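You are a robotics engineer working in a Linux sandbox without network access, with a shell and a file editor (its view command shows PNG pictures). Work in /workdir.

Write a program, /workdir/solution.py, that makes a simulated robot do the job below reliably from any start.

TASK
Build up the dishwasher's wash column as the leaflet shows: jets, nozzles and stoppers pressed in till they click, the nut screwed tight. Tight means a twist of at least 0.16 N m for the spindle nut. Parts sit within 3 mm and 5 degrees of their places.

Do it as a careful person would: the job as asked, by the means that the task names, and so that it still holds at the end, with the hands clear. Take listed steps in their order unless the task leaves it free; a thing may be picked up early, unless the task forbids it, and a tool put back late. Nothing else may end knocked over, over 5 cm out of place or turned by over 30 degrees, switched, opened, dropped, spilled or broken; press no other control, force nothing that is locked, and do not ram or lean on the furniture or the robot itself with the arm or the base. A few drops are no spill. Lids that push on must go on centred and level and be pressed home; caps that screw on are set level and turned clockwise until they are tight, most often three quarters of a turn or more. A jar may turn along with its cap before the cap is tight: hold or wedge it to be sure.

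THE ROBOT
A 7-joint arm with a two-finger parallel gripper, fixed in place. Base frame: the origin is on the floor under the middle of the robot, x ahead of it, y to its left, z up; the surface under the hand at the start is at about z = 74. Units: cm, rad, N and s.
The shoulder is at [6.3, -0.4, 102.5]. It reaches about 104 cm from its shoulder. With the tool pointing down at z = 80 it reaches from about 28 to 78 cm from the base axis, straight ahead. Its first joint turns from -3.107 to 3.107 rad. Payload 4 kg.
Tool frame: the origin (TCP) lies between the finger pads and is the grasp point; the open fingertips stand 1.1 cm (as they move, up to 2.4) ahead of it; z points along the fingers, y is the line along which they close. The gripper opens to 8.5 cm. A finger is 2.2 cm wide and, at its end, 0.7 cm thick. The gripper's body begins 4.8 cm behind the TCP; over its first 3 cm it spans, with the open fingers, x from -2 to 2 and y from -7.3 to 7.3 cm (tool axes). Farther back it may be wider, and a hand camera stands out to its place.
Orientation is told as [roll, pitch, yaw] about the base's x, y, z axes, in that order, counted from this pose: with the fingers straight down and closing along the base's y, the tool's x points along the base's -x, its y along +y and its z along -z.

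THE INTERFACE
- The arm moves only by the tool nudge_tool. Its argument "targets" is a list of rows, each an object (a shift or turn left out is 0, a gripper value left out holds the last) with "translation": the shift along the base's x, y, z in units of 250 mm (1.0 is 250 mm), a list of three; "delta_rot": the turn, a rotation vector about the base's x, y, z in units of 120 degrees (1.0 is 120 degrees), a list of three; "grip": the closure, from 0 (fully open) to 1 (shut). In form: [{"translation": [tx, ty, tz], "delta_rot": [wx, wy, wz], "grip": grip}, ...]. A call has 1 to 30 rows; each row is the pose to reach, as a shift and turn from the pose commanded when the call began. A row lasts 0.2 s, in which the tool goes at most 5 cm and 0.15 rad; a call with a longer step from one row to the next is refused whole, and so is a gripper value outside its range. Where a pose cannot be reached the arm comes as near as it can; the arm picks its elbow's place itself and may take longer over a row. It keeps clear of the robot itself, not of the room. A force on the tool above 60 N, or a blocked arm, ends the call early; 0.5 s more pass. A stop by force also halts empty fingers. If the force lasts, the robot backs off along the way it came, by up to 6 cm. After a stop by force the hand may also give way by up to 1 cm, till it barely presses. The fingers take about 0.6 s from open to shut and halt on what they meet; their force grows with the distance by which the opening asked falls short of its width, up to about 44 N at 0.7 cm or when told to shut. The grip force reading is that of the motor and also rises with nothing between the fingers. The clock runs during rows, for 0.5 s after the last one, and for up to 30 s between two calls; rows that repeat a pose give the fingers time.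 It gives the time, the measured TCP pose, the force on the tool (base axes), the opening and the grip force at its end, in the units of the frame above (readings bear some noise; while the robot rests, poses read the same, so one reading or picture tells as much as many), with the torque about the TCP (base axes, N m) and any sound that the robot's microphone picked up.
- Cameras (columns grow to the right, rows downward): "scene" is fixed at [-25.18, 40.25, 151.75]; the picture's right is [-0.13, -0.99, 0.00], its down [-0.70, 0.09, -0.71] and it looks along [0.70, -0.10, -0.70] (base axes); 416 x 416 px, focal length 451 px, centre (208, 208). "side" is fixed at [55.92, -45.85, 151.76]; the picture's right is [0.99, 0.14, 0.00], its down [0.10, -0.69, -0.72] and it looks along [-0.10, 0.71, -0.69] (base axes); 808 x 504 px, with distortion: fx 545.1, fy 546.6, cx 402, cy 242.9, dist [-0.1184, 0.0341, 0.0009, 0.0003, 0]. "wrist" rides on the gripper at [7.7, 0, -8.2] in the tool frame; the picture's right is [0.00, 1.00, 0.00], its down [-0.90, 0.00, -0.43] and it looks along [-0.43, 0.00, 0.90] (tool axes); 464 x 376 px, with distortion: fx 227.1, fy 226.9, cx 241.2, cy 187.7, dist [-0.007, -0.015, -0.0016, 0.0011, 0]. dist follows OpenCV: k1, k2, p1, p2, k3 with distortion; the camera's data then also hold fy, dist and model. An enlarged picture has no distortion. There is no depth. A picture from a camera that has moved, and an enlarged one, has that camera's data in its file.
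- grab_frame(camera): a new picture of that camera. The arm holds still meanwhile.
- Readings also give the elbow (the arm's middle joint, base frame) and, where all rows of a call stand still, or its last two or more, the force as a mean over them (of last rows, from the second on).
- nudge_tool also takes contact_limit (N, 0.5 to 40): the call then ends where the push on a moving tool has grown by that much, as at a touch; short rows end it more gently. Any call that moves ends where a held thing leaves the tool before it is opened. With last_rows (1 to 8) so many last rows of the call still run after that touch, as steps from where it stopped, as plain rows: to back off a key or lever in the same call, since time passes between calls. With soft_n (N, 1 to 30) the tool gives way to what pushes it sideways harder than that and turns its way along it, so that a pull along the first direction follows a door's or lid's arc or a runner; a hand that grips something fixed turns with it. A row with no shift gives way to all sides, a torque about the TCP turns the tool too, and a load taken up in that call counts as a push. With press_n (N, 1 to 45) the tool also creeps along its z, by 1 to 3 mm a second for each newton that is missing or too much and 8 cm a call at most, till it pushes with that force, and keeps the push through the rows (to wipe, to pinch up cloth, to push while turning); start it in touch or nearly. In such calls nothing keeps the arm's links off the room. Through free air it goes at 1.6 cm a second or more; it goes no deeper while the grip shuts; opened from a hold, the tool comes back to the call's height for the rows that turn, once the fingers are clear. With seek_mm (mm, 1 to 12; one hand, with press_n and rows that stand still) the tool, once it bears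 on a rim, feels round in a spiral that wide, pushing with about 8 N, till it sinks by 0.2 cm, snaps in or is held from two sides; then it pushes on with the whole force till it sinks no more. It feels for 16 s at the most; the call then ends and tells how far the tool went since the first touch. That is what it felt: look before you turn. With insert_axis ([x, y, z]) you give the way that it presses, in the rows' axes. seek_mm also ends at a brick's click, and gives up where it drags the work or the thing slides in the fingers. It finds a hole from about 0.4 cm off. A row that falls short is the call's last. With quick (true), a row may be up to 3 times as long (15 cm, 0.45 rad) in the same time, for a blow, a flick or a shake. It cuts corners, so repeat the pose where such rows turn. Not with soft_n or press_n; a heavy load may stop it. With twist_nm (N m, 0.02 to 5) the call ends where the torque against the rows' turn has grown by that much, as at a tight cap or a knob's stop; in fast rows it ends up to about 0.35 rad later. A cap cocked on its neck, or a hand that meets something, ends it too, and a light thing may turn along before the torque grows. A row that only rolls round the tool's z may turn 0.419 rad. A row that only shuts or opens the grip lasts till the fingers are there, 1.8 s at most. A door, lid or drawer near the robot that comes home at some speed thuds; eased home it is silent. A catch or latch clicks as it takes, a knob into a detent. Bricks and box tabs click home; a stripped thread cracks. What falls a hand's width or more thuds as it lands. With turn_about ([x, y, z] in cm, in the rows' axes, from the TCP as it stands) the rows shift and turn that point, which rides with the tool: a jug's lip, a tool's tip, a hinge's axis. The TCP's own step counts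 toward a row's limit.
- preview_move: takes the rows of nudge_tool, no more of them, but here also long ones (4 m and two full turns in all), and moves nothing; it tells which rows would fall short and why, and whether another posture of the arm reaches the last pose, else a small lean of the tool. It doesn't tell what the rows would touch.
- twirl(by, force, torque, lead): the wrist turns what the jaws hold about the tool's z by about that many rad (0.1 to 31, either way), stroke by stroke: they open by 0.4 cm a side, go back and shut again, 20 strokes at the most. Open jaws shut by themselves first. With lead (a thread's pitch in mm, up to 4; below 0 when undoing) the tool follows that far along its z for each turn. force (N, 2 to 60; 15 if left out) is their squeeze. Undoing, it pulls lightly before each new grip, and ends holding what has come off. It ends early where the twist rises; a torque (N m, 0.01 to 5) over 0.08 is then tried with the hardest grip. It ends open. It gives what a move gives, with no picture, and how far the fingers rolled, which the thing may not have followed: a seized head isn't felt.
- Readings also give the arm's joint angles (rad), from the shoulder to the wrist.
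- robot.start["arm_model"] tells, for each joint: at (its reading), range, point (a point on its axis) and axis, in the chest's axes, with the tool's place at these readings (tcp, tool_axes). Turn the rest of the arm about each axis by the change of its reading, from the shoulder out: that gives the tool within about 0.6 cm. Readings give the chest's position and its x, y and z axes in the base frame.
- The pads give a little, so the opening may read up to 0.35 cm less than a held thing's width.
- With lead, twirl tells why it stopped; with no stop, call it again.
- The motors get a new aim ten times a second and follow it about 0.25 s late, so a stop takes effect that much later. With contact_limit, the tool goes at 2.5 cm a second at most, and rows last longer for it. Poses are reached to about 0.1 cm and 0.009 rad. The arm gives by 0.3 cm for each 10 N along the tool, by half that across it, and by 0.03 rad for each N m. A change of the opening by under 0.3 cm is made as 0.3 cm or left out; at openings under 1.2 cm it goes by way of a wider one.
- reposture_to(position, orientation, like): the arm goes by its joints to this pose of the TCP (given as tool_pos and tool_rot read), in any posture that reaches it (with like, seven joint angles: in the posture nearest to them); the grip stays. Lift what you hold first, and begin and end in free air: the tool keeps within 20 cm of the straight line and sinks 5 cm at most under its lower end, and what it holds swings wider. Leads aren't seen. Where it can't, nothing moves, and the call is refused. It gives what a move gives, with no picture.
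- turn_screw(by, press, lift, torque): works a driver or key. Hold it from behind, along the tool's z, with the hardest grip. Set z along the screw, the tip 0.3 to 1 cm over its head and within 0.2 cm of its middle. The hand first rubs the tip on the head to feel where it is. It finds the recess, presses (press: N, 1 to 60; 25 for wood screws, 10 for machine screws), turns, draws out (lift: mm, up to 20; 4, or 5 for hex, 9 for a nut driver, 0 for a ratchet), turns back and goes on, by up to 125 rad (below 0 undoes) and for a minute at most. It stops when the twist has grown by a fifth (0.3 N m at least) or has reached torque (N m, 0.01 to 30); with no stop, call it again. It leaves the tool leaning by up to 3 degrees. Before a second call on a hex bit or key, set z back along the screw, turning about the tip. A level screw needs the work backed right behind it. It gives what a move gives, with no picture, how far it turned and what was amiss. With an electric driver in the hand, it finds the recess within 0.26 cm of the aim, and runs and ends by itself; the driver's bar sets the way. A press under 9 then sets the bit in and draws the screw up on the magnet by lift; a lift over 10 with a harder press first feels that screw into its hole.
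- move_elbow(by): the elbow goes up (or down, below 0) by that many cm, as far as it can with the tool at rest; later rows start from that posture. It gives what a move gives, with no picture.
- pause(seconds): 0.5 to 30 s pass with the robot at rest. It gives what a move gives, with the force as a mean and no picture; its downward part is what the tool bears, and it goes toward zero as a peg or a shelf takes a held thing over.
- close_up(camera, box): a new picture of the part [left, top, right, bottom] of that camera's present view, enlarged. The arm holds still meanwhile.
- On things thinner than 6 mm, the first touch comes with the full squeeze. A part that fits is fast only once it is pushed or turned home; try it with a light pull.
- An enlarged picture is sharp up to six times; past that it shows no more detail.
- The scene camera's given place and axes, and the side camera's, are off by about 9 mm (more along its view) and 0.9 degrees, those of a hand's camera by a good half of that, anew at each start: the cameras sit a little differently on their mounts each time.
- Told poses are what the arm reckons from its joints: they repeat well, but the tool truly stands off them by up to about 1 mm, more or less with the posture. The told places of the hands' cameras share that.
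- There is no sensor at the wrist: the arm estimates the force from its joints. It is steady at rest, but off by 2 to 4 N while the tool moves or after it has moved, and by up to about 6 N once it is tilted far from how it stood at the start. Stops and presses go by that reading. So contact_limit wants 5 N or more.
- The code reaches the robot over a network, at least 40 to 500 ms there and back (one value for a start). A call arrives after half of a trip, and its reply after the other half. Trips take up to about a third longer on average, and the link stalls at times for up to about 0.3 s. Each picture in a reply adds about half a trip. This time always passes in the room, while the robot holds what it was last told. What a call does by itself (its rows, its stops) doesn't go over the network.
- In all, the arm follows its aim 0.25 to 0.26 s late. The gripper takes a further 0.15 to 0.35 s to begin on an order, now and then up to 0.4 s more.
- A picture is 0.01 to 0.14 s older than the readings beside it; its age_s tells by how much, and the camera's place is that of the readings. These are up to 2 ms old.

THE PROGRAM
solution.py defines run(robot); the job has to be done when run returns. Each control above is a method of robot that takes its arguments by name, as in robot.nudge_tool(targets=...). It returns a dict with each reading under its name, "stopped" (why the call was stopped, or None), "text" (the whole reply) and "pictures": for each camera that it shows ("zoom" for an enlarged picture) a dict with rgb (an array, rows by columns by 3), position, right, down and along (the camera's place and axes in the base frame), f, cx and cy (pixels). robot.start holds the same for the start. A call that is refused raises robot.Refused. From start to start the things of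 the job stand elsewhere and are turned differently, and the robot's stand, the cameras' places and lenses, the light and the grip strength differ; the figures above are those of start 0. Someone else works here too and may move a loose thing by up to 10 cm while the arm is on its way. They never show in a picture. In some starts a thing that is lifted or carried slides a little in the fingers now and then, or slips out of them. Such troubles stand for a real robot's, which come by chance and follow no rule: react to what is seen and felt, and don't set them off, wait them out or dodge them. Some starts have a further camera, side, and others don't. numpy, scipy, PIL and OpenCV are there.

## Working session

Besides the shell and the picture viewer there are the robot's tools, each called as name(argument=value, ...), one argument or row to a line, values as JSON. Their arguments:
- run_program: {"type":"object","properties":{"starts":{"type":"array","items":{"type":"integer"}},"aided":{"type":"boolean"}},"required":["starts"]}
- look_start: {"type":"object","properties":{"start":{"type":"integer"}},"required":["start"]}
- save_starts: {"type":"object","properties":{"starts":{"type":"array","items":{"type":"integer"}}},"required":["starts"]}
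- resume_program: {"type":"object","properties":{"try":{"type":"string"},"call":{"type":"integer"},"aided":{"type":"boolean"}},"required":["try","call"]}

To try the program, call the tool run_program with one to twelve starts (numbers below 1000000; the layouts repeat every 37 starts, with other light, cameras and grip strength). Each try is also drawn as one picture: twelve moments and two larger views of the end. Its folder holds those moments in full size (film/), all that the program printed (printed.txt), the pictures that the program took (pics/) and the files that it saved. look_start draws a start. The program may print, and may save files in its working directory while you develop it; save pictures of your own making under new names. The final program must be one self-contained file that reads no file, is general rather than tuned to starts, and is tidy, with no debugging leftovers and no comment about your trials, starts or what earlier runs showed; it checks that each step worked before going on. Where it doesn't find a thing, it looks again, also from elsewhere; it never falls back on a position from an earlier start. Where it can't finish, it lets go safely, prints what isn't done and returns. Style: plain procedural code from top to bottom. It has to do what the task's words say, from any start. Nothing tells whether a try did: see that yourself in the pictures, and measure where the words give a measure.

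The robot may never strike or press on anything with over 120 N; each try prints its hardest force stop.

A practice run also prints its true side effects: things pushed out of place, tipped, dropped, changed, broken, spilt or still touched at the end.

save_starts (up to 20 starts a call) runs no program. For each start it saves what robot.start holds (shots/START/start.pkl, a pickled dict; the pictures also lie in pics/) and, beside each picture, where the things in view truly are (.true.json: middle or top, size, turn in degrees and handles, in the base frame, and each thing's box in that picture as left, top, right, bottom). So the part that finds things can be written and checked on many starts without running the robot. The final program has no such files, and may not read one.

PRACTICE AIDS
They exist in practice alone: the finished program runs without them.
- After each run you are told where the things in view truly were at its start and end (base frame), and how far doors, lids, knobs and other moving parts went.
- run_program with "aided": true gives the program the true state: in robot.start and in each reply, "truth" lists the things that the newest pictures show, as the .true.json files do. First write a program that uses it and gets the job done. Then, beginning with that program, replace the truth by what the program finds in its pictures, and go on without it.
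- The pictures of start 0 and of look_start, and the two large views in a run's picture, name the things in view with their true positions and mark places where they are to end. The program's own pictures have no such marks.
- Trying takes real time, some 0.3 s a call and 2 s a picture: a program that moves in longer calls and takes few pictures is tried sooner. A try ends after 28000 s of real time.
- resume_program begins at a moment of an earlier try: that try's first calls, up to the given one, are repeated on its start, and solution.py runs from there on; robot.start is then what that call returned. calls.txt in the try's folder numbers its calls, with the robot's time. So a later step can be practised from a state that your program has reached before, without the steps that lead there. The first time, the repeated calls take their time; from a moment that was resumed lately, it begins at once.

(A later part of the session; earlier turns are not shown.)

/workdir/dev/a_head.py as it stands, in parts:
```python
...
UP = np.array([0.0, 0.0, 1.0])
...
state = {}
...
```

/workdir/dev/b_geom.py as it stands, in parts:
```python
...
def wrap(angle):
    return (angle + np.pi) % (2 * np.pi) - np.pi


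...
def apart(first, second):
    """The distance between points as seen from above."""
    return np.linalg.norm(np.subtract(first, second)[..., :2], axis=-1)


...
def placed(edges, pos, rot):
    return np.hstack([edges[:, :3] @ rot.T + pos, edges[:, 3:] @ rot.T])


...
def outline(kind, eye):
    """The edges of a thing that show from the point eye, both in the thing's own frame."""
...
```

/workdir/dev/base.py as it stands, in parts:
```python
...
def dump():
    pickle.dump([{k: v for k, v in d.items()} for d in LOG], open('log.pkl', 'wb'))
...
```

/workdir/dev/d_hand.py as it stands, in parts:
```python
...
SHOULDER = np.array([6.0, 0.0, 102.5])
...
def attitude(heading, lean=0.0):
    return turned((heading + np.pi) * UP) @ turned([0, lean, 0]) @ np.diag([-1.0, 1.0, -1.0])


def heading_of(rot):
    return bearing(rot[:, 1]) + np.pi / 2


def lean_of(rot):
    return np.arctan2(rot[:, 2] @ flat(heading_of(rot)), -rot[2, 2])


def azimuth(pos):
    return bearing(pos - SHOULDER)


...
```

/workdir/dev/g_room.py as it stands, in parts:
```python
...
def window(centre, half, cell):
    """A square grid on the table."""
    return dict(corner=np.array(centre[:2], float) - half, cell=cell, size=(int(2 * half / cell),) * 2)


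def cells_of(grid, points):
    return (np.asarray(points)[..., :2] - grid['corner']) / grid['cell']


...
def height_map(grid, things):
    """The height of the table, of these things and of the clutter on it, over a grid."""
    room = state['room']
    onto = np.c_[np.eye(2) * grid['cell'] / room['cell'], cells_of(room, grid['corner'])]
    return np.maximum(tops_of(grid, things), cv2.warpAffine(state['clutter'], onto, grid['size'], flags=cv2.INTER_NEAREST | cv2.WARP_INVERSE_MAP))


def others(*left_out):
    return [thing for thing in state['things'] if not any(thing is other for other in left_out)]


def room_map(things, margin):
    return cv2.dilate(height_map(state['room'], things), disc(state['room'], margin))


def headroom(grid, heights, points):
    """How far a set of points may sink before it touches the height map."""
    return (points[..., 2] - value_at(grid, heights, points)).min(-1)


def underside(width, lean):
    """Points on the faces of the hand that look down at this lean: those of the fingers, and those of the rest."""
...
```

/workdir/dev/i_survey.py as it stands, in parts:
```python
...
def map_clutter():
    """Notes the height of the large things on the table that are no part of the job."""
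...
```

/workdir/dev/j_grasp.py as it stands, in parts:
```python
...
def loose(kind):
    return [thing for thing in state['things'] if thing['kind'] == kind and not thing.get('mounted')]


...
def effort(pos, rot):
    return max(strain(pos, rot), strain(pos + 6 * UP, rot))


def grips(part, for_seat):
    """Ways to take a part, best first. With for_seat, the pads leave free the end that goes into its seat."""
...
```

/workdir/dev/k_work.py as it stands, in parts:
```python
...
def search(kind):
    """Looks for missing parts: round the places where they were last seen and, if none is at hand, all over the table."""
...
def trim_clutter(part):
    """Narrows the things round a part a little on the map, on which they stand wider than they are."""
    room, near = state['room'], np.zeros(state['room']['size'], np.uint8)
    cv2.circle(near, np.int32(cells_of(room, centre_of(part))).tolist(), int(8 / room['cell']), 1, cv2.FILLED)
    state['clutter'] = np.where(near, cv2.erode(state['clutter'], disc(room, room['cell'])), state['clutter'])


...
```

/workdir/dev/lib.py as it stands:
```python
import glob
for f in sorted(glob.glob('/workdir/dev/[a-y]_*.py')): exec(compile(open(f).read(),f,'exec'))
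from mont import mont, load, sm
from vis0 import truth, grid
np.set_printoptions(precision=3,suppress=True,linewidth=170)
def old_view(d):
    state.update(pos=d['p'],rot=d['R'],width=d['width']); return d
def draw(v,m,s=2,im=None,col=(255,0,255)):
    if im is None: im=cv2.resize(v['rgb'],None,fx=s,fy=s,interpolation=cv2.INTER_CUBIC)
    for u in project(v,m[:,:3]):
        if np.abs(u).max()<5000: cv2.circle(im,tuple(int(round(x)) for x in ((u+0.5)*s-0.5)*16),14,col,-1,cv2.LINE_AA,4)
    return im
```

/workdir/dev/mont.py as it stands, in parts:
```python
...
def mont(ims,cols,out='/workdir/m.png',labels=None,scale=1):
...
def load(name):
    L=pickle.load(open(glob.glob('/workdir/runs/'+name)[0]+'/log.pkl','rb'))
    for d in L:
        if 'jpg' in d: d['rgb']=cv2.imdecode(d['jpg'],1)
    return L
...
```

View /workdir/runs/041_start20/film.png

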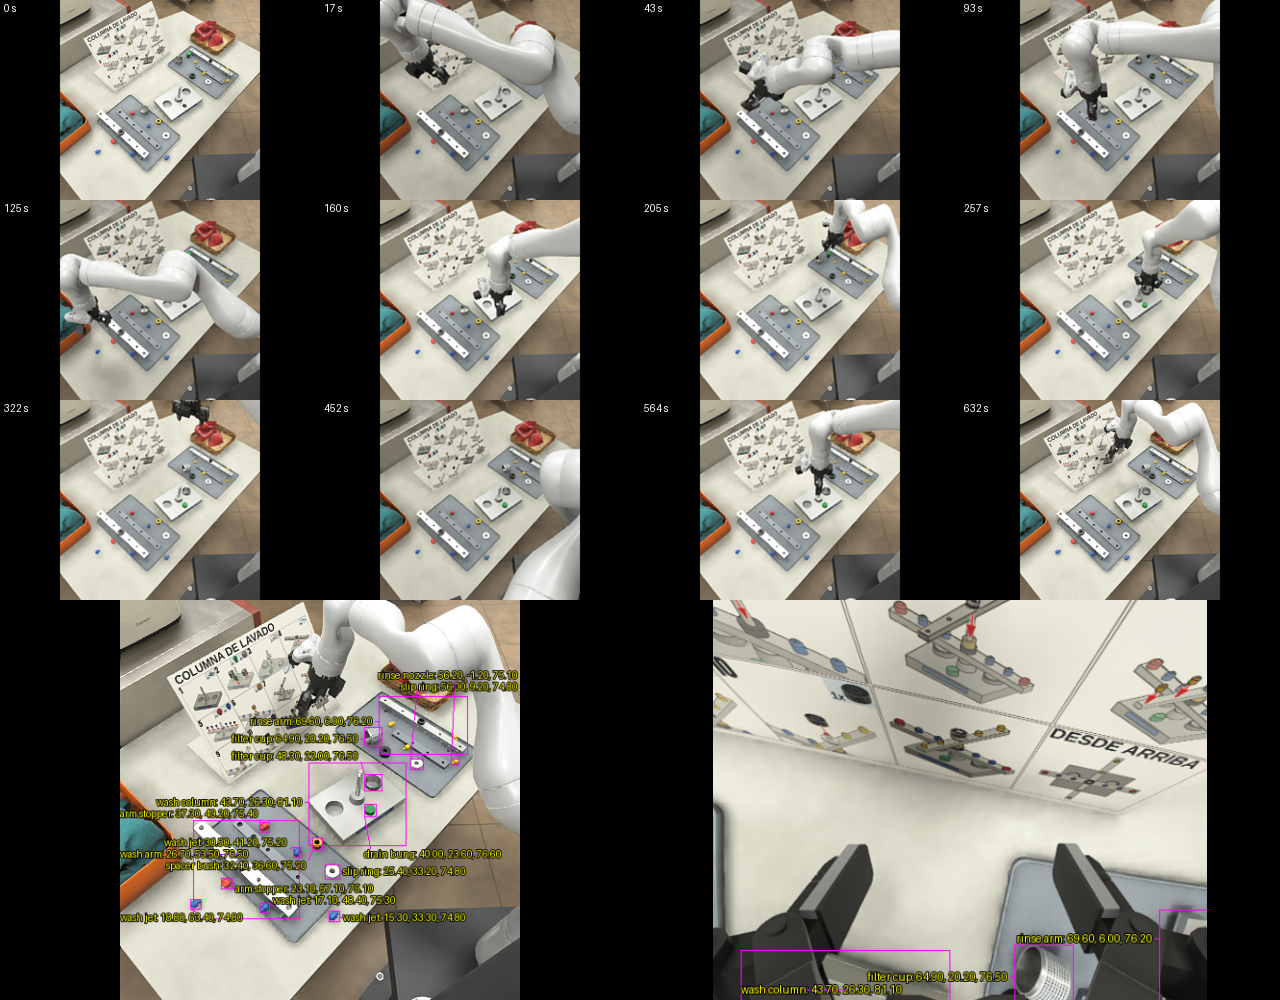

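```bash
cd /workdir/dev; grep "identify cup" ../runs/041_start20/out.txt | head -4; cat pv.py; cat f_look.py; cat c_pic.py
```

```text
  184 146   identify cup [70.98 23.87 75.98] share 0.57 [70.94 24.01 76.15] [ 0.01  0.05 -1.  ] #68
  193 150   identify cup [38.38 43.27 75.98] share 0.65 [38.44 43.3  76.16] [-0. -0.  1.] #70
  304 224   identify cup [65.13 20.37 76.72] share 0.38 [64.97 20.22 76.36] [-0.29  0.96 -0.04] #86
  311 230   identify cup [65.38 20.87 75.98] share 0.35 [64.95 20.32 75.84] [-0.28  0.96 -0.03] #89
# pv.py RUN idx cols scale : pictures with the fitted outlines
import sys; sys.path.insert(0,'/workdir/dev')
from lib import *
L=load(sys.argv[1]); byn={d['n']:d for d in L if 'n' in d}
a=sys.argv[2]
idx=eval(a) if a[0]=='[' or a.startswith('range') else [n for n,d in byn.items() if any(x in str(d['tag']) for x in a.split(','))]
ims=[]
for n in idx:
    v=byn[n]; im=v['rgb'].copy()
    if len(sys.argv)<6:
      for (kind,pos,rot),col in zip(v.get('fits',[]),[(0,255,0),(255,0,255),(0,255,255),(255,255,0)]*9):
        e=seen_edges(v,kind,pos,rot) if 'hand' in v else outline(kind,None)
        if len(e): im=draw(v,placed(e,pos,rot),1,im,col)
    ims.append(im)
mont(ims,int(sys.argv[3]),labels=[f"{n} {byn[n]['tag']}" for n in idx],scale=float(sys.argv[4]))


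# ---------------------------------------------------------------- telling how a part lies

def colour_mask(rgb, kind):
    """How much each pixel has of a part's colour, from 0 to 1."""
    r, g, b = np.moveaxis(rgb.astype(np.float32), -1, 0)
    share = {'jet': lambda: (b - np.maximum(r, 0.75 * g + 0.25 * r)) / (b + 20) - 0.22,
             'stopper': lambda: (r - g - 1.5 * np.abs(g - b)) / (r + 20) - 0.27,
             'bung': lambda: (g - np.maximum(r, 1.15 * b)) / (g + 20) - 0.14,
             'nozzle': lambda: (np.minimum(r, 1.15 * g) - b - np.maximum(r - 1.5 * g, 0)) / (r + 20) - 0.36}['nozzle' if kind == 'bush' else kind]()
    return np.clip(share * 8 + 0.5, 0, 1)


def middle_of(kind):
    return (PROFILE[kind][0][1] + max(z for _, z in PROFILE[kind])) / 2


def centre_of(thing):
    return thing['pos'] + (middle_of(thing['kind']) * thing['rot'][:, 2] if thing['kind'] in PROFILE else 0)


def silhouette_shift(view, kind, pos, rot, reach, stride=4):
    """The shift in the picture that lays a coloured part's silhouette best on its colour, and how well (0 to 1)."""
    if ('colour', kind) not in view:
        mask = cv2.resize(colour_mask(view['smooth'], kind), None, fx=1 / stride, fy=1 / stride, interpolation=cv2.INTER_AREA)
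        view['colour', kind] = cv2.copyMakeBorder(mask, *[200] * 4, cv2.BORDER_CONSTANT)
    rims = [(project(view, circle(0, 0, z, r, 16)[:, :3] @ rot.T + pos) + 0.5) / stride - 0.5 for r, z in PROFILE[kind]]
    low, high = np.floor(np.min(rims, (0, 1))).astype(int) - 6, np.ceil(np.max(rims, (0, 1))).astype(int) + 7
    shape = np.zeros((high - low)[::-1], np.uint8)
    for pair in zip(rims, rims[1:]):
        cv2.fillConvexPoly(shape, cv2.convexHull(np.int32((np.vstack(pair) - low) * 16)), 1, shift=4)
    border, count = cv2.dilate(shape, np.ones((11, 11), np.uint8)) - shape, min(int(reach / stride), 80)
    patch = view['colour', kind][max(low[1] + 200 - count, 0):high[1] + 200 + count, max(low[0] + 200 - count, 0):high[0] + 200 + count]
    if patch.shape != (shape.shape[0] + 2 * count, shape.shape[1] + 2 * count):
        return np.zeros(2), 0.0
    inner, outer = (cv2.matchTemplate(patch, part.astype(np.float32), cv2.TM_CCORR) for part in (shape, border))
    overlap = inner / (shape.sum() + np.maximum(outer, 0))
    y, x = np.unravel_index(overlap.argmax(), overlap.shape)
    return stride * np.array([x - count, y - count]), overlap.max()


def match(view, kind, pos, rot, reach):
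    """The shift in the picture, of up to reach cm, at which a thing is best seen, and how well."""
    reach = reach * view['f'] / np.linalg.norm(pos - view['pos'])
    if kind in COLOURED:
        return silhouette_shift(view, kind, pos, rot, reach)
    edges = seen_edges(view, kind, pos, rot)
    return best_shift(view, placed(edges, pos, rot), reach) if len(edges) > 8 else (np.zeros(2), 0.0)


def identify(views, kind, centre, reach):
    """Tries the ways that a turned part may rest near the centre. Returns the thing and its outline's share.

    The closed end of a cup or a stopper shows only edges that the other end has too, so it needs the better share.
    """
    ways = [UP] + ([] if kind in TWO_SIDED else [-UP]) + [flat(a) for a in np.arange(0, np.pi * (1 if kind in TWO_SIDED else 2), np.pi / 12)]
    slanted = [unit(flat(a) + side * UP) for a in np.arange(0, 2 * np.pi, np.pi / 9) for side in (-2.5, -1, -0.4, 0.4, 1, 2.5)]
    fits = []
    for axes in (ways, slanted):
        trials = []
        for axis in axes:
            pos, rot = centre - middle_of(kind) * axis, frame_along(axis)
            shifts, scores = zip(*[match(view, kind, pos, rot, reach) for view in views])
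            trials.append((np.mean(scores), shifts, pos, rot))
        third = sorted(trial[0] for trial in trials)[-3]
        fits += [fit(views, kind, pos, rot, [reach] * 3 + [0.2] * 3, (7, 5, 3, 2, 2), shifts=shifts, slack=0.03)
                 for score, shifts, pos, rot in trials if score >= third or abs(rot[2, 2]) > 0.99]
        pos, rot, share = max(fits, key=lambda trial: trial[2] + {'cup': 0.07, 'stopper': -0.115}.get(kind, 0) * trial[1][2, 2])
        if share > 0.75:
            break
    return dict(kind=kind, pos=pos, rot=rot), share


# ---------------------------------------------------------------- pictures

def told_pose(picture):
    left, _, right = np.linalg.svd(np.stack([picture['right'], picture['down'], picture['along']], 1))
    return np.array(picture['position'], float), left @ right


def corrected(view, error):
    """The view with its camera's told place put right by the error of its mount."""
    pos, rot = view['told']
    return dict(view, pos=pos + rot @ error[:3], rot=rot @ turned(error[3:]))


def project(view, points):
    local = (np.asarray(points, float) - view['pos']) @ view['rot']
    depth = np.maximum(local[..., 2], 1e-3)
    return np.stack([view['cx'] - 0.5 + view['f'] * local[..., 0] / depth,
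                     view['cy'] - 0.5 + view['f'] * local[..., 1] / depth], -1)


def sight_lines(view, pixels):
    x, y = np.moveaxis((np.asarray(pixels, float) + 0.5 - [view['cx'], view['cy']]) / view['f'], -1, 0)
    return unit(np.stack([x, y, np.ones_like(x)], -1) @ view['rot'].T)


def on_level(view, pixels, z):
    rays = sight_lines(view, pixels)
    return view['pos'] + rays * ((z - view['pos'][2]) / rays[..., 2])[..., None]


def in_picture(view, pixels, margin=0):
    height, width = view['rgb'].shape[:2]
    return np.all((pixels >= margin) & (pixels <= [width - 1 - margin, height - 1 - margin]), -1)


def sample(image, pixels):
    pixels = np.clip(pixels, -9, 9999).astype(np.float32)
    return cv2.remap(image, pixels[..., 0], pixels[..., 1], cv2.INTER_LINEAR)


def pixels_and_normals(view, edges):
    pixels = project(view, edges[:, :3])
    along = unit(project(view, edges[:, :3] + 0.01 * edges[:, 3:]) - pixels + 1e-9)
    return pixels, along[:, ::-1] * [1, -1]


def snap(view, edges, reach, shift=0):
    """For each edge sample: the picture's nearest clear edge, its normal and a weight."""
    pixels, normals = pixels_and_normals(view, edges)
    pixels = pixels + shift
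    steps = np.arange(-int(reach) - 3, int(reach) + 4)
    strip = sum(sample(view['smooth'], pixels[:, None] + steps[:, None] * normals[:, None] + aside * (normals[:, ::-1] * [-1, 1])[:, None])
                for aside in (-1.5, 0, 1.5)) / 3
    slope = np.linalg.norm(strip[:, 2:] - strip[:, :-2], axis=-1) / 2
    middle, steps = slope[:, 1:-1], steps[2:-2]
    merit = np.sqrt(middle) * (middle >= slope[:, :-2]) * (middle > slope[:, 2:]) * np.exp(-0.5 * (steps / reach) ** 2)
    best, rows = merit.argmax(1), np.arange(len(edges))
    before, peak, after = (slope[rows, best + k] for k in range(3))
    offset = steps[best] + np.clip(0.5 * (before - after) / np.minimum(before - 2 * peak + after, -1e-6), -0.5, 0.5)
    weight = np.clip((peak - 1.0) / 3, 0, 1) * (merit.max(1) > 0) * in_picture(view, pixels, reach + 4)
    return pixels + offset[:, None] * normals, normals, weight


def best_shift(view, edges, reach, stride=2):
    """The shift in the picture that lays the edge samples best on its edges, and how well (0 to 1)."""
    if ('grain', stride) not in view:
        soft = cv2.GaussianBlur(view['smooth'], (0, 0), 0.5 * stride)
        dx, dy = (cv2.Sobel(soft, cv2.CV_32F, *order)[::stride, ::stride] / 8 for order in ((1, 0), (0, 1)))
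        scale = (dx * dx + dy * dy).sum(-1) + 4
        view['grain', stride] = np.dstack([(dx * dx - dy * dy).sum(-1) / scale, 2 * (dx * dy).sum(-1) / scale])
    pixels, normals = pixels_and_normals(view, edges)
    count = int(reach / stride)
    cells = np.round(pixels / stride).astype(int)
    grain = cv2.copyMakeBorder(view['grain', stride], *[2 * count] * 4, cv2.BORDER_CONSTANT)
    total = np.zeros((2 * count + 1, 2 * count + 1), np.float32)
    for (x, y), (nx, ny) in zip(cells + count, normals):
        patch = grain[y:y + 2 * count + 1, x:x + 2 * count + 1]
        if min(x, y) >= 0 and patch.shape[:2] == total.shape:
            total += patch[..., 0] * np.float32(nx * nx - ny * ny) + patch[..., 1] * np.float32(2 * nx * ny)
    y, x = np.unravel_index(total.argmax(), total.shape)
    return stride * np.array([x - count, y - count]), total.max() / len(edges)


def behind_fingers(view, points):
    """Which points the fingers hide in a picture of the hand's camera."""
    pos, rot = view['hand']
    eye, local = (view['pos'] - pos) @ rot, (points - pos) @ rot
    hidden = np.zeros(len(points), bool)
    for low, high in hand_boxes(view['width'], 0.3)[:FINGER_BOXES]:
        near, far = np.sort([(low - 0.04 - eye) / (local - eye + 1e-9), (high + 0.04 - eye) / (local - eye + 1e-9)], 0)
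        hidden |= near.max(1) < np.minimum(far.min(1), 1)
    return hidden


def seen_edges(view, kind, pos, rot, hidden=None):
    """The edge samples of a thing that show in the view, in the thing's own frame."""
    edges = outline(kind, (view['pos'] - pos) @ rot)
    points = edges[:, :3] @ rot.T + pos
    keep = ~behind_fingers(view, points) & in_picture(view, project(view, points), 6)
    return edges[keep if hidden is None else keep & ~hidden(view, edges[:, :3])]


def fit(views, kind, pos, rot, play, reaches=(5, 3, 2, 2), axes=np.eye(3), shifts=None, hidden=None, slack=1e-4):
    """Lays a thing's outline on the edges in the views.

    play tells how far it may be from the given pose, in shifts along and turns about the axes, and
    slack how far each camera may be off. Returns the pose and the share of the outline that the pictures bear out.
    """
    stiffness = 1 / np.r_[play, [slack] * 2 * len(views)] ** 2
    change, start_pos, start_rot, share = np.zeros(len(stiffness)), pos, rot, 0.0

    def aside(number):
        return views[number]['rot'][:, :2] @ change[6 + 2 * number:8 + 2 * number]

    for index, reach in enumerate(reaches):
        marks = []
        for number, view in enumerate(views):
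            edges = seen_edges(view, kind, pos, rot, hidden)
            if len(edges) > 4:
                shift = shifts[number] if shifts and index == 0 else 0
                marks.append((number, edges[:, :3], *snap(view, placed(edges, pos + aside(number), rot), reach, shift)))
        if not marks:
            return pos, rot, 0.0
        for tolerance in (20 * reach if shifts and index == 0 else reach, reach / 2, reach / 3):
            rows, errors = [], []
            for number, points, found, normals, _ in marks:
                view, lever = views[number], points @ rot.T
                pixels = project(view, pos + aside(number) + lever)
                slope = np.stack([((project(view, pos + aside(number) + lever + 0.01 * way) - pixels) * normals).sum(1) * 100 for way in axes.T], 1)
                rows.append(np.hstack([slope, np.cross(lever @ axes, slope), np.kron(np.eye(len(views))[number], slope @ axes.T @ view['rot'][:, :2])]))
                errors.append(((found - pixels) * normals).sum(1))
            rows, errors, clear = np.vstack(rows), np.concatenate(errors), np.concatenate([m[4] for m in marks])
            weights = 0.3 * clear / (1 + (errors / tolerance) ** 2) ** 2
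            change += np.linalg.solve(rows.T @ (weights[:, None] * rows) + np.diag(stiffness), rows.T @ (weights * errors) - stiffness * change)
            pos, rot = start_pos + axes @ change[:3], turned(axes @ change[3:6]) @ start_rot
        share = np.mean(clear * (np.abs(errors) < 1.2))
    return pos, rot, share
```

```bash
cd /workdir/dev; python3 pv.py 041_start20 "[67,68,83,84,85,86,88,89,93,94,97,98]" 4 0.75; cat b_geom.py | sed -n 25,99p
```

```text
def turned(vector):
    return Rotation.from_rotvec(vector).as_matrix()


def turn_between(first, second):
    return Rotation.from_matrix(second @ first.T).as_rotvec()


def frame_along(axis):
    """A rotation whose z is the given axis."""
    side = unit(np.cross([1, 0, 0] if abs(axis[2]) > 0.7 else UP, axis))
    return np.stack([side, np.cross(axis, side), axis], 1)


def circle(x, y, z, radius, count=32):
    """Edge samples, each a point and its tangent."""
    a = (np.arange(count) + 0.5) * 2 * np.pi / count
    return np.stack([x + radius * np.cos(a), y + radius * np.sin(a), z + 0 * a, -np.sin(a), np.cos(a), 0 * a], 1)


def segment(start, end, spacing):
    start, run = np.array(start, float), np.subtract(end, start)
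    count = max(2, int(np.linalg.norm(run) / spacing))
    return np.hstack([start + np.outer((np.arange(count) + 0.5) / count, run), np.tile(unit(run), (count, 1))])


def rectangle(length, width, z, spacing=0.5, x=0.0, y=0.0):
    corners = [(x + a * length / 2, y + b * width / 2, z) for a, b in ((-1, -1), (1, -1), (1, 1), (-1, 1))]
    return np.vstack([segment(corners[i - 1], corners[i], spacing) for i in range(4)])


def placed(edges, pos, rot):
    return np.hstack([edges[:, :3] @ rot.T + pos, edges[:, 3:] @ rot.T])


def inside_part(kind, points):
    """Which points, in a turned part's own frame, lie in its material."""
    if ('section', kind) not in state:
        section = np.zeros((400, 150), np.uint8)
        cv2.fillPoly(section, [np.int32(np.round(np.array(PROFILE[kind]) * 50 + [0, 150]))], 1)
        state['section', kind] = cv2.erode(section, np.ones((3, 3), np.uint8)) > 0
    r = np.clip(np.hypot(points[..., 0], points[..., 1]) * 50 + 0.5, 0, 149).astype(int)
    return state['section', kind][np.clip(points[..., 2] * 50 + 150.5, 0, 399).astype(int), r]


def outline(kind, eye):
    """The edges of a thing that show from the point eye, both in the thing's own frame."""
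    if kind == 'column':
        return np.vstack([rectangle(*BLOCK[:2], 0), circle(*BUNG_WELL, 0, BUNG_WELL_RADIUS, 24),
                          circle(0, 0, BOSS_HEIGHT, 1.7, 24), circle(0, 0, SPINDLE_HEIGHT, 0.5, 16)]
                         + [circle(x, y, 0, CUP_WELL_RADIUS, 40) for x, y in CUP_WELLS])
    if kind in TRAY:
        tray = TRAY[kind]
        return np.vstack([rectangle(tray['rack'][1], 2.4, 1.0, x=tray['rack'][0])] + [circle(x, 0, 1.0, r, 12) for x, r in tray['holes']]
                         + [rectangle(0.8, 4.4, 0.8, x=x, y=tray['rests']) for x in (-11, 11)])
    if kind in ARM:
        arm = ARM[kind]
        radius, height = arm['hub']
        rim = rectangle(arm['length'], arm['width'], 0, 0.3)
        return np.vstack([rim[np.abs(rim[:, 0]) > radius + 0.5], circle(0, 0, height, radius), circle(0, 0, height, 0.67, 20)]
                         + [circle(side * x, 0, 0, r, 20) for x, r in arm['holes'] for side in (-1, 1)])
    profile = PROFILE[kind]
    steep = eye[2] > 1.2 * np.hypot(eye[0], eye[1])
    edges = [circle(0, 0, z, r, int(16 + 20 * r)) for (r, z), (_, below) in zip(profile, np.roll(profile, 1, 0))
             if r > 0 and (not 0 < z - below < 0.2 or z < 0 and steep)]
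    for (r0, z0), (r1, z1) in zip(profile, profile[1:]):
        if z1 - z0 > 0.25:
            cosine = (r0 + (r1 - r0) * (eye[2] - z0) / (z1 - z0)) / max(np.hypot(eye[0], eye[1]), 1e-6)
            for side in (-1, 1) if abs(cosine) < 1 else ():
                way = flat(bearing(eye) + side * np.arccos(cosine))
                edges.append(segment(r0 * way + z0 * UP, r1 * way + z1 * UP, 0.1))
    edges = np.vstack(edges)
    sight = edges[:, None, :3] + (0.08 + 5.2 * np.linspace(0, 1, 60)[:, None] ** 1.4) * unit(eye - edges[:, :3])[:, None]
    return edges[~inside_part(kind, sight).any(1)]Traceback (most recent call last):
  File "/workdir/dev/pv.py", line 9, in <module>
    v=byn[n]; im=v['rgb'].copy()
      ~~~^^^
KeyError: 83
```

View /workdir/m.png

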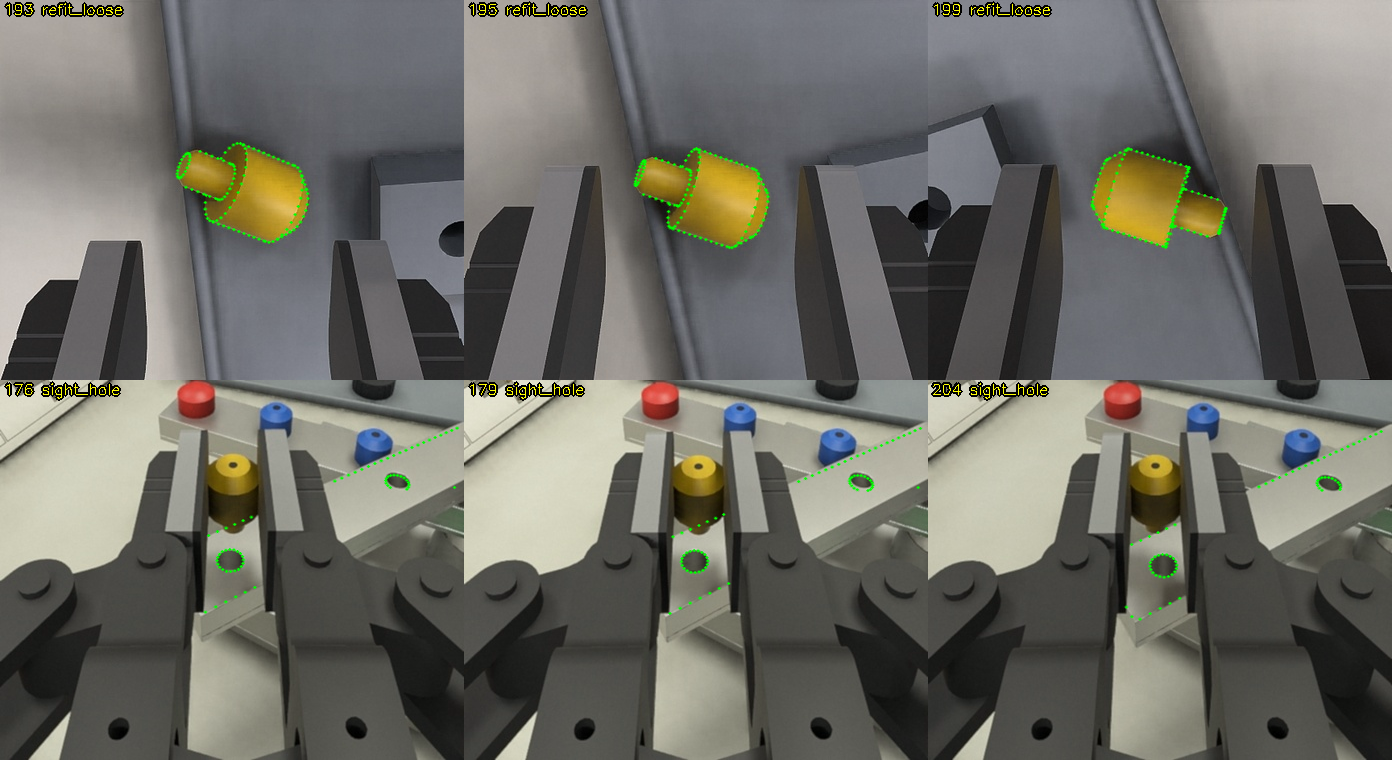

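```bash
cd /workdir/dev; python3 pv.py 041_start20 "[67,68,70,84,85,86,88,89]" 4 0.8
```

```text
(no output)
```

View /workdir/m.png

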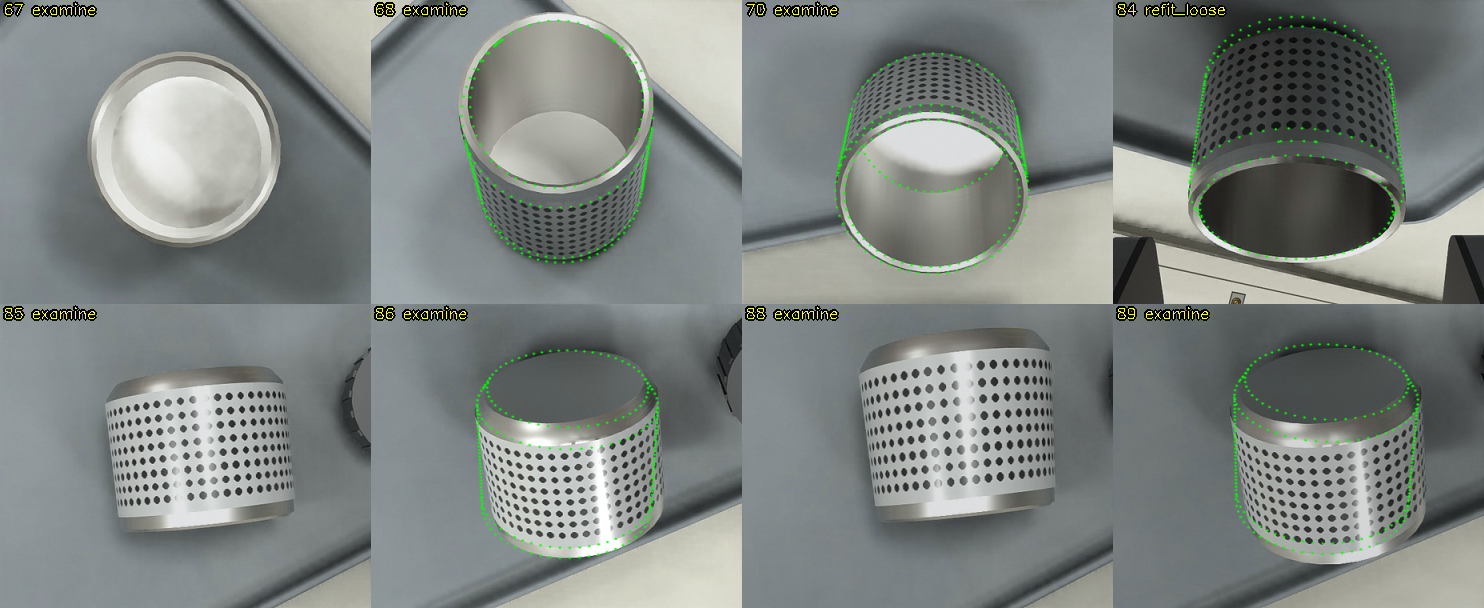

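```bash
cd /workdir/dev; tail -12 ../runs/041_start21/out.txt | cut -c1-200; grep -n "identify ring\|MOUNT ring\|plan ring" ../runs/041_start21/out.txt | cut -c1-200; echo; sed -n '/MOUNT cup/,$p' ../runs/041_start27/out.txt | cut -c1-200 | tail -32; cat mont.py
```

```text
 1218 838     bear 87.06 [47.97 34.08 87.02] [-1.9, 0.0, 5.6]
 1221 839     bear 86.79 [47.67 33.7  86.76] [1.1, 1.1, 4.6]
 1221 839    fed h 0.17 sag 0.44 
 1223 841    .press  p [47.66, 33.7, 86.13] F [0.4, 0.2, 12.1] w 1.40 34.40 stop  snap
 1223 841    press True [-0.01  0.07 -0.63] [0.4, 0.2, 12.1]
 1227 844 MOUNT ring
 1227 844   > search
 1227 844   > TRIM
 1227 844   > TRIM
 1227 844   > TRIM
 1227 844   > TRIM
 1227 844 ENDED Unfinished('the ring lies where the hand cannot take it')
13:  148 116   identify ring [27.63 40.42 74.71] share 0.92 [27.69 40.51 74.79] [0. 0. 1.] #54
14:  155 120   identify ring [55.23 13.82 74.71] share 0.93 [55.19 13.7  74.8 ] [0. 0. 1.] #56
72:  333 241 MOUNT ring
74:  333 241   plan ring seat [55.19 13.7  74.81] tilt 0 lean 0 0 head 14 w 3.20 3.64 cost 0.93 0.26 short 2.60 
379: 1227 844 MOUNT ring

  268 187 MOUNT cup
  268 187   > search
  268 187   plan cup seat [47.21 74.06 75.69] tilt 0 lean 30 30 head -31 w 4.30 5.70 cost 0.95 0.08 short 0.15 
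  279 192     fit refit_loose cup share 0.03 d [0.29 0.68 0.02] turn [-0. -0. -0.] #83
  279 192 !! SETBACK in take the cup is not where it was [46.79 73.91 82.05] w 5.76 [1.218, 1.293, 0.223, 0.442, 0.119, 0.997, -0.721] #84
  279 192   > regain
  280 193   > search
  287 200   identify cup [50.4  77.04 75.99] share 0.33 [52.68 78.02 73.7 ] [-0.02 -0.01  1.  ] #86
  296 205   identify cup [44.   73.84 76.44] share 0.34 [42.96 73.57 74.05] [-0.71 -0.7   0.06] #88
  304 209   identify cup [47.4  70.84 76.44] share 0.19 [46.57 69.77 74.59] [-0.75 -0.65  0.13] #90
  323 217   identify cup [52.6  76.44 75.99] share 0.67 [53.07 78.11 75.66] [ 0.02 -0.    1.  ] #93
  323 217   plan cup seat [87.12 34.15 75.71] tilt 1 lean 45 44 head 37 w 4.30 5.70 cost 0.95 0.15 short 0.17 
  330 219     fit refit_loose cup share 0.89 d [-0.02 -0.   -0.13] turn [-1.  0.  0.] #94
  335 224     held d [0.02 0.   0.14] y 0.01 -0 [0.47, 0.91] #95
  337 225    taken w 4.15 held [-2.49  0.    3.7 ] lean 45 [0.34, 0.47, 0.91] #95
  337 225   seat [-6.2  1.2 -2.2] lean 45 head -79 short 0.16
  348 230     held d [ 0.    0.   -0.01] y 0.00 0 [0.9, 0.9] #96
  355 235    fed h 0.19 sag 0.00 
  358 239     fit sits cup share 0.61 d [ 0.02 -0.01  0.3 ] turn [ 0.  0. -0.] #97
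  358 239     fit sits cup share 1.00 d [0.01 0.   0.01] turn [ 1.  2. -0.] #97
  358 239     fit sits cup share 0.61 d [-0.01  0.   -0.59] turn [0. 0. 0.] #97
  358 239     fit sits cup share 0.44 d [-0.01  0.01 -0.29] turn [-0. -1. -0.] #97
  358 239    sits True
  358 239 MOUNT cup
  358 239   > search
  358 239   > TRIM
  358 239   > TRIM
  358 239   > TRIM
  358 239   > TRIM
  358 239 ENDED Unfinished('the cup lies where the hand cannot take it')
import sys,pickle,cv2,numpy as np,glob
def mont(ims,cols,out='/workdir/m.png',labels=None,scale=1):
    ims=[cv2.resize(i,None,fx=scale,fy=scale,interpolation=cv2.INTER_AREA if scale<1 else cv2.INTER_CUBIC) if scale!=1 else i for i in ims]
    h=max(i.shape[0] for i in ims); w=max(i.shape[1] for i in ims)
    rows=(len(ims)+cols-1)//cols
    M=np.zeros((h*rows,w*cols,3),np.uint8)
    for k,i in enumerate(ims):
        if i.ndim==2: i=np.dstack([i]*3)
        i=np.ascontiguousarray(i).copy()
        if labels: cv2.putText(i,str(labels[k]),(3,14),0,0.5,(0,0,0),3); cv2.putText(i,str(labels[k]),(3,14),0,0.5,(255,255,0),1)
        M[k//cols*h:k//cols*h+i.shape[0],k%cols*w:k%cols*w+i.shape[1]]=i
    cv2.imwrite(out,M[:,:,::-1])
def load(name):
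    L=pickle.load(open(glob.glob('/workdir/runs/'+name)[0]+'/log.pkl','rb'))
    for d in L:
        if 'jpg' in d: d['rgb']=cv2.imdecode(d['jpg'],1)
    return L
def sm(v):
    v['smooth']=cv2.GaussianBlur(v['rgb'].astype(np.float32),(0,0),1.0); return v
if __name__=='__main__':
    L=load(sys.argv[1])
    a=sys.argv[2]
    idx=eval(a) if a[0] in '[r' and a[:4] in ('rang',) or a[0]=='[' else [i for i,d in enumerate(L) if any(x in d['tag'] for x in a.split(','))]
    cols=int(sys.argv[3]) if len(sys.argv)>3 else 4
    sc=float(sys.argv[4]) if len(sys.argv)>4 else 1
    mont([L[i]['rgb'] for i in idx],cols,sys.argv[5] if len(sys.argv)>5 else '/workdir/m.png',[f"{i} {L[i]['tag']}" for i in idx],sc)
```

```bash
cd /workdir; python3 - <<'EOF'
import cv2,numpy as np
a=[cv2.imread(f'runs/041_start{s}/film.png')[600:] for s in (21,27)]
cv2.imwrite('m.png',np.vstack(a))
EOF
```

```text
(no output)
```

View /workdir/m.png

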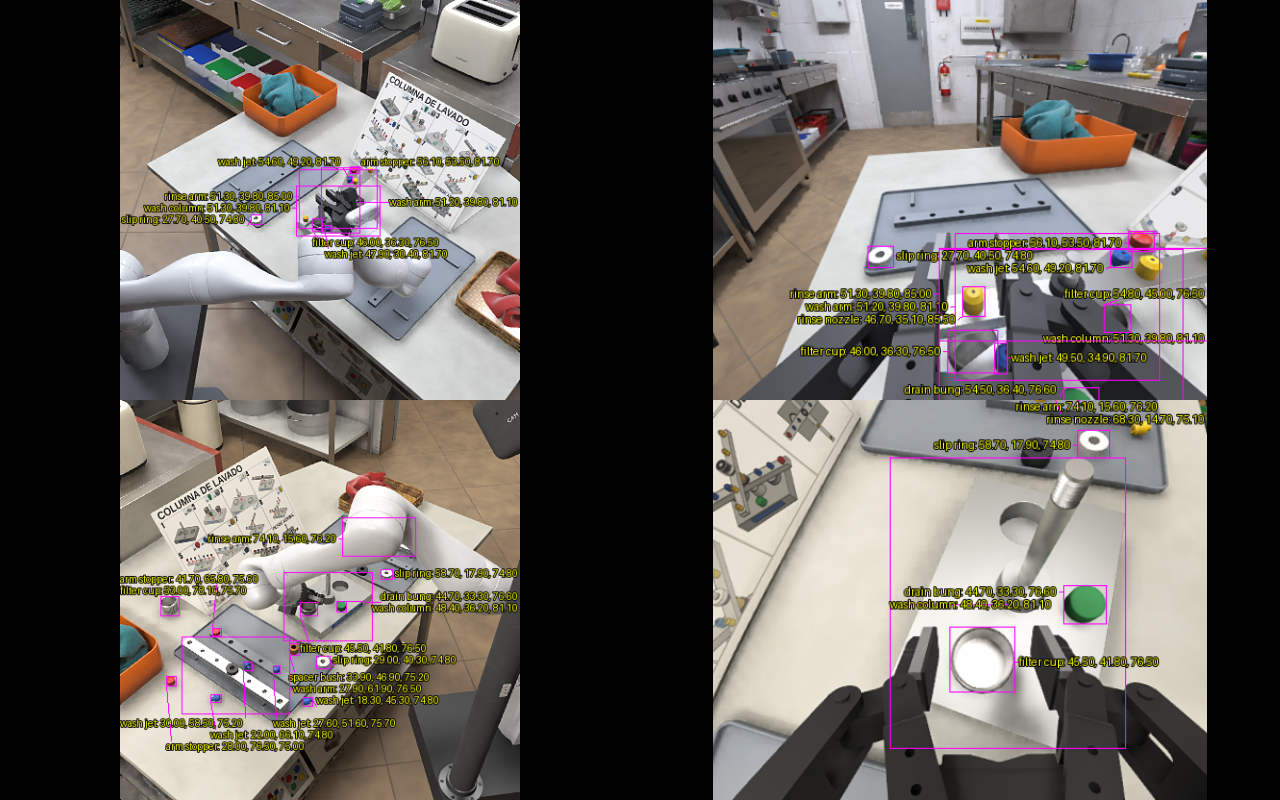

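```bash
cd /workdir/dev; cat > t62.py <<'EOF'
from lib import *
import pickle
def restore(run):
    L=pickle.load(open(glob.glob('../runs/'+run)[0]+'/log.pkl','rb'))
    e=[d for d in L if d['tag']=='state'][-1]
    state.update(e['state']); state.update({k:e[k] for k in ('clutter','bulky','points')})
    return L
def show(c,half,cell,lo=74,hi=90,pts=False):
    g=window(c,half,cell); h=height_map(g,state['things'])
    im=cv2.applyColorMap(np.uint8(np.clip((h-lo)/(hi-lo),0,1)*255),cv2.COLORMAP_TURBO)[:,:,::-1].copy()
    if pts:
        for p in state['points']:
            x,y=np.int32(cells_of(g,p))
            if 0<=x<g['size'][0] and 0<=y<g['size'][0]: im[y,x]=255
    return im[::-1]
if __name__=='__main__':
    restore('041_start21'); p=loose('ring')[0]; a=show(p['pos'],6,0.02,74,76)
    tray=[t for t in state['things'] if t['kind']=='wash tray'][0]; print((p['pos']-tray['pos'])@tray['rot'])
    restore('041_start27'); p=loose('cup')[0]; print(p['pos'],apart(p['pos'],SHOULDER)); state['clutter'][:]=74; map_clutter(); b=show(p['pos'],30,0.1,74,95,True)
    for fs in (True,False):
        G=grips(p,fs); print(fs,len(G),[(round(g['cost'],2),round(np.degrees(lean_of(g['rot']))),round(np.degrees(wrap(heading_of(g['rot'])-azimuth(g['pos']))))) for g in G[:10]])
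    for lean in (30,40,45,50,60,70):
        print(lean,[round(effort(p['pos']+3*UP-2.2*attitude(azimuth(p['pos'])+h,np.radians(lean))[:,2],attitude(azimuth(p['pos'])+h,np.radians(lean))),2) for h in np.arange(-4,5)*np.pi/12])
    mont([a,b],2)
EOF
python3 t62.py
```

```text
[-15.285  -8.014   0.   ]
[53.043 78.109 74.019] 91.18148739589107
True 0 []
False 0 []
30 [9.0, 9.0, 9.0, 9.0, 9.0, 9.0, 9.0, 9.0, 9.0]
40 [9.0, 9.0, 9.0, np.float64(0.61), np.float64(0.49), np.float64(0.61), 9.0, 9.0, 9.0]
45 [9.0, 9.0, np.float64(0.85), np.float64(0.75), np.float64(1.02), np.float64(0.75), np.float64(0.85), 9.0, 9.0]
50 [9.0, 9.0, np.float64(0.48), np.float64(1.19), np.float64(1.51), np.float64(1.19), np.float64(0.48), 9.0, 9.0]
60 [9.0, 9.0, np.float64(0.86), np.float64(1.91), np.float64(2.57), np.float64(1.91), np.float64(0.86), 9.0, 9.0]
70 [9.0, 9.0, np.float64(1.1), np.float64(2.33), np.float64(3.15), np.float64(2.33), np.float64(1.1), 9.0, 9.0]
```

View /workdir/m.png

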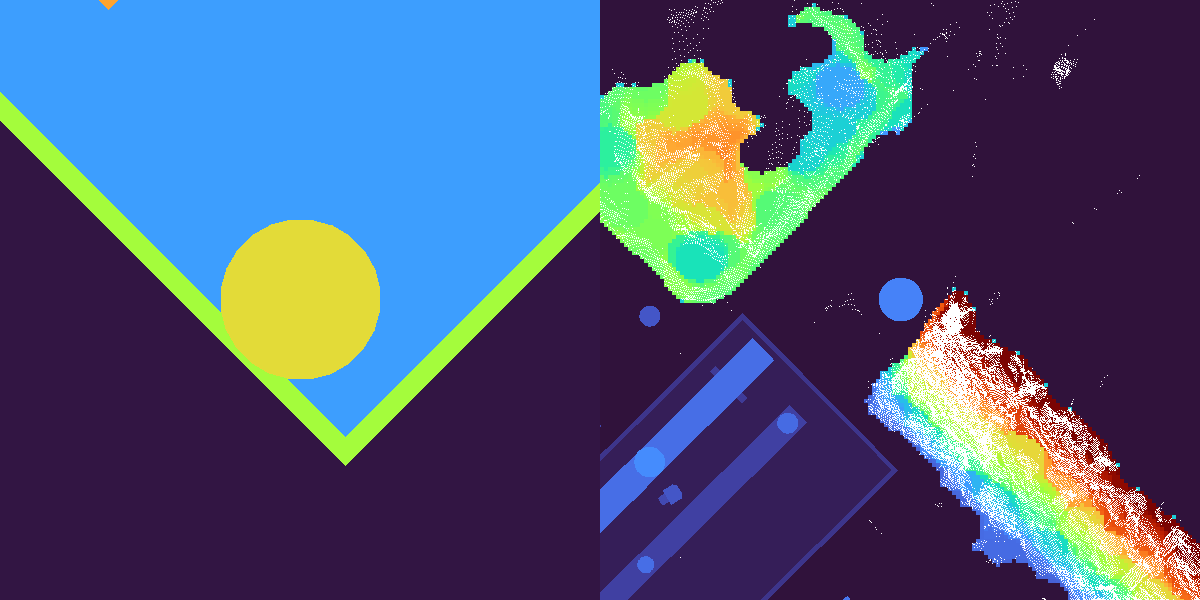

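```bash
cd /workdir/dev; cat > t63.py <<'EOF'
from t62 import *
L=restore('041_start27'); p=loose('cup')[0]; map_clutter()
az=azimuth(p['pos'])
for trim in range(5):
    coarse=room_map(others(p),0.8)
    print('trim',trim)
    for lean in (35,40,45,50,55,60):
        row=[]
        for h in np.radians(np.arange(-45,16,7.5)):
            rot=attitude(az+h,np.radians(lean)); pos=p['pos']+2.9*UP-1.6*rot[:,2]
            e=effort(pos,rot)
            row.append('  --- ' if e>1.1 else '%6.1f'%headroom(state['room'],coarse,underside(5.0,0.5)[1]@rot.T+pos))
        print(lean,*row)
    trim_clutter(p)
EOF
python3 t63.py; python3 pv.py 041_start27 "[84,91,92,93]" 4 0.8
```

```text
trim 0
35   ---    ---    ---    ---    ---    ---    ---    ---    --- 
40   ---    ---    ---   -12.8  -13.5  -14.4  -15.4  -16.0  -27.4
45   ---    ---   -10.1  -12.5  -13.6  -14.4  -15.6  -16.3  -27.5
50   ---    ---    -9.8  -12.5   ---    ---    ---    ---    --- 
55   ---    -7.8   -9.9   ---    ---    ---    ---    ---    --- 
60   ---    -7.6   -9.3   ---    ---    ---    ---    ---    --- 
trim 1
35   ---    ---    ---    ---    ---    ---    ---    ---    --- 
40   ---    ---    ---   -12.4  -13.1  -14.1  -15.4  -16.0  -27.4
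45   ---    ---    -9.1  -11.3  -13.0  -14.3  -15.6  -16.3  -21.4
50   ---    ---    -9.0  -11.4   ---    ---    ---    ---    --- 
55   ---    -7.5   -8.6   ---    ---    ---    ---    ---    --- 
60   ---    -5.9   -8.5   ---    ---    ---    ---    ---    --- 
trim 2
35   ---    ---    ---    ---    ---    ---    ---    ---    --- 
40   ---    ---    ---   -12.3  -12.9  -14.0  -15.4  -16.0  -16.0
45   ---    ---    -8.8  -10.0  -12.5  -14.3  -15.6  -16.3  -16.3
50   ---    ---    -8.1   -9.2   ---    ---    ---    ---    --- 
55   ---    -5.7   -8.2   ---    ---    ---    ---    ---    --- 
60   ---    -5.3   -8.5   ---    ---    ---    ---    ---    --- 
trim 3
35   ---    ---    ---    ---    ---    ---    ---    ---    --- 
40   ---    ---    ---    -9.6  -12.4  -14.0  -15.4  -16.0  -16.0
45   ---    ---    -7.9   -9.7  -12.3  -14.3  -15.6  -16.3  -16.3
50   ---    ---    -7.8   -9.2   ---    ---    ---    ---    --- 
55   ---    -5.6   -8.2   ---    ---    ---    ---    ---    --- 
60   ---    -5.1   -8.5   ---    ---    ---    ---    ---    --- 
trim 4
35   ---    ---    ---    ---    ---    ---    ---    ---    --- 
40   ---    ---    ---    -8.9  -12.4  -14.0  -15.4  -16.0  -16.0
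45   ---    ---    -7.5   -8.9  -11.7  -14.3  -15.6  -16.3  -16.3
50   ---    ---    -7.8   -9.2   ---    ---    ---    ---    --- 
55   ---    -5.6   -8.2   ---    ---    ---    ---    ---    --- 
60   ---    -5.1   -8.5   ---    ---    ---    ---    ---    --- 
```

View /workdir/m.png

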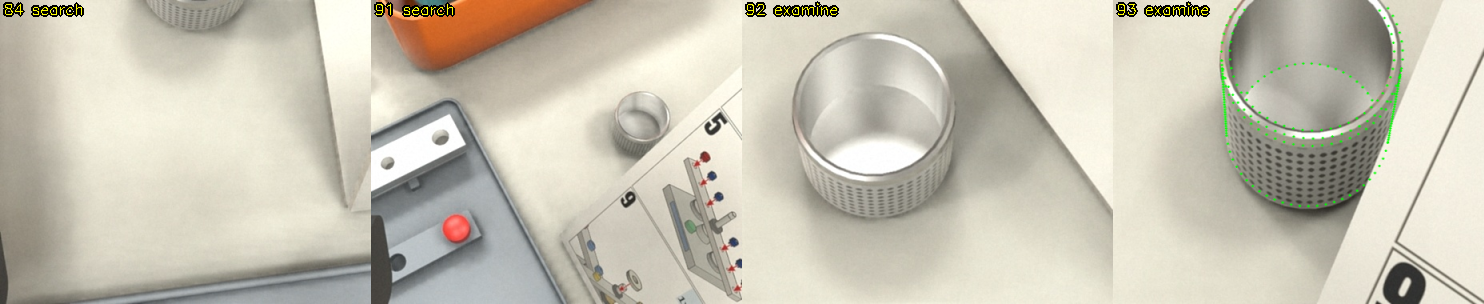

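```bash
cd /workdir/dev; cat > t64.py <<'EOF'
from lib import *
import pickle,re
cases=[]
for f in sorted(glob.glob('../runs/03[6-9]_*')+glob.glob('../runs/041_*')):
    try: L=pickle.load(open(f+'/log.pkl','rb'))
    except Exception: continue
    for i,d in enumerate(L):
        if d.get('ask',[0])[0]=='cup' and 'jpg' in L[i-1] and L[i-1]['tag']=='examine':
            vs=[{k:x for k,x in L[j].items()} for j in (i-1,i)]
            cases.append(dict(run=f[8:],n=i,views=vs,ask=d['ask'][1],fit=d['fits'][0]))
    out=open(f+'/out.txt').read()
    for c in cases:
        if c['run']==f[8:]:
            m=re.search(r'identify cup \[.*?\] share ([\d.]+) .* #%d\n'%c['n'],out); c['share']=float(m.group(1)) if m else -1
pickle.dump(cases,open('/tmp/cups.pkl','wb'))
print(len(cases),np.histogram([c['share'] for c in cases],np.arange(0,1.01,0.1))[0])
L=load('041_start20')
ims=[]
for n in (88,70):
    v=L[n]; k,p,r=L[89 if n==88 else n]['fits'][0]
    ims.append(draw(v,placed(outline('cup',(v['pos']-p)@r),p,r),2) if n==70 else cv2.resize(v['rgb'],None,fx=2,fy=2,interpolation=cv2.INTER_CUBIC))
mont([ims[0][:,120:800],ims[1][:,120:800]],2)
EOF
python3 t64.py
```

```text
248 [ 2 38 60 35  4  7 16 63 23  0]
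```

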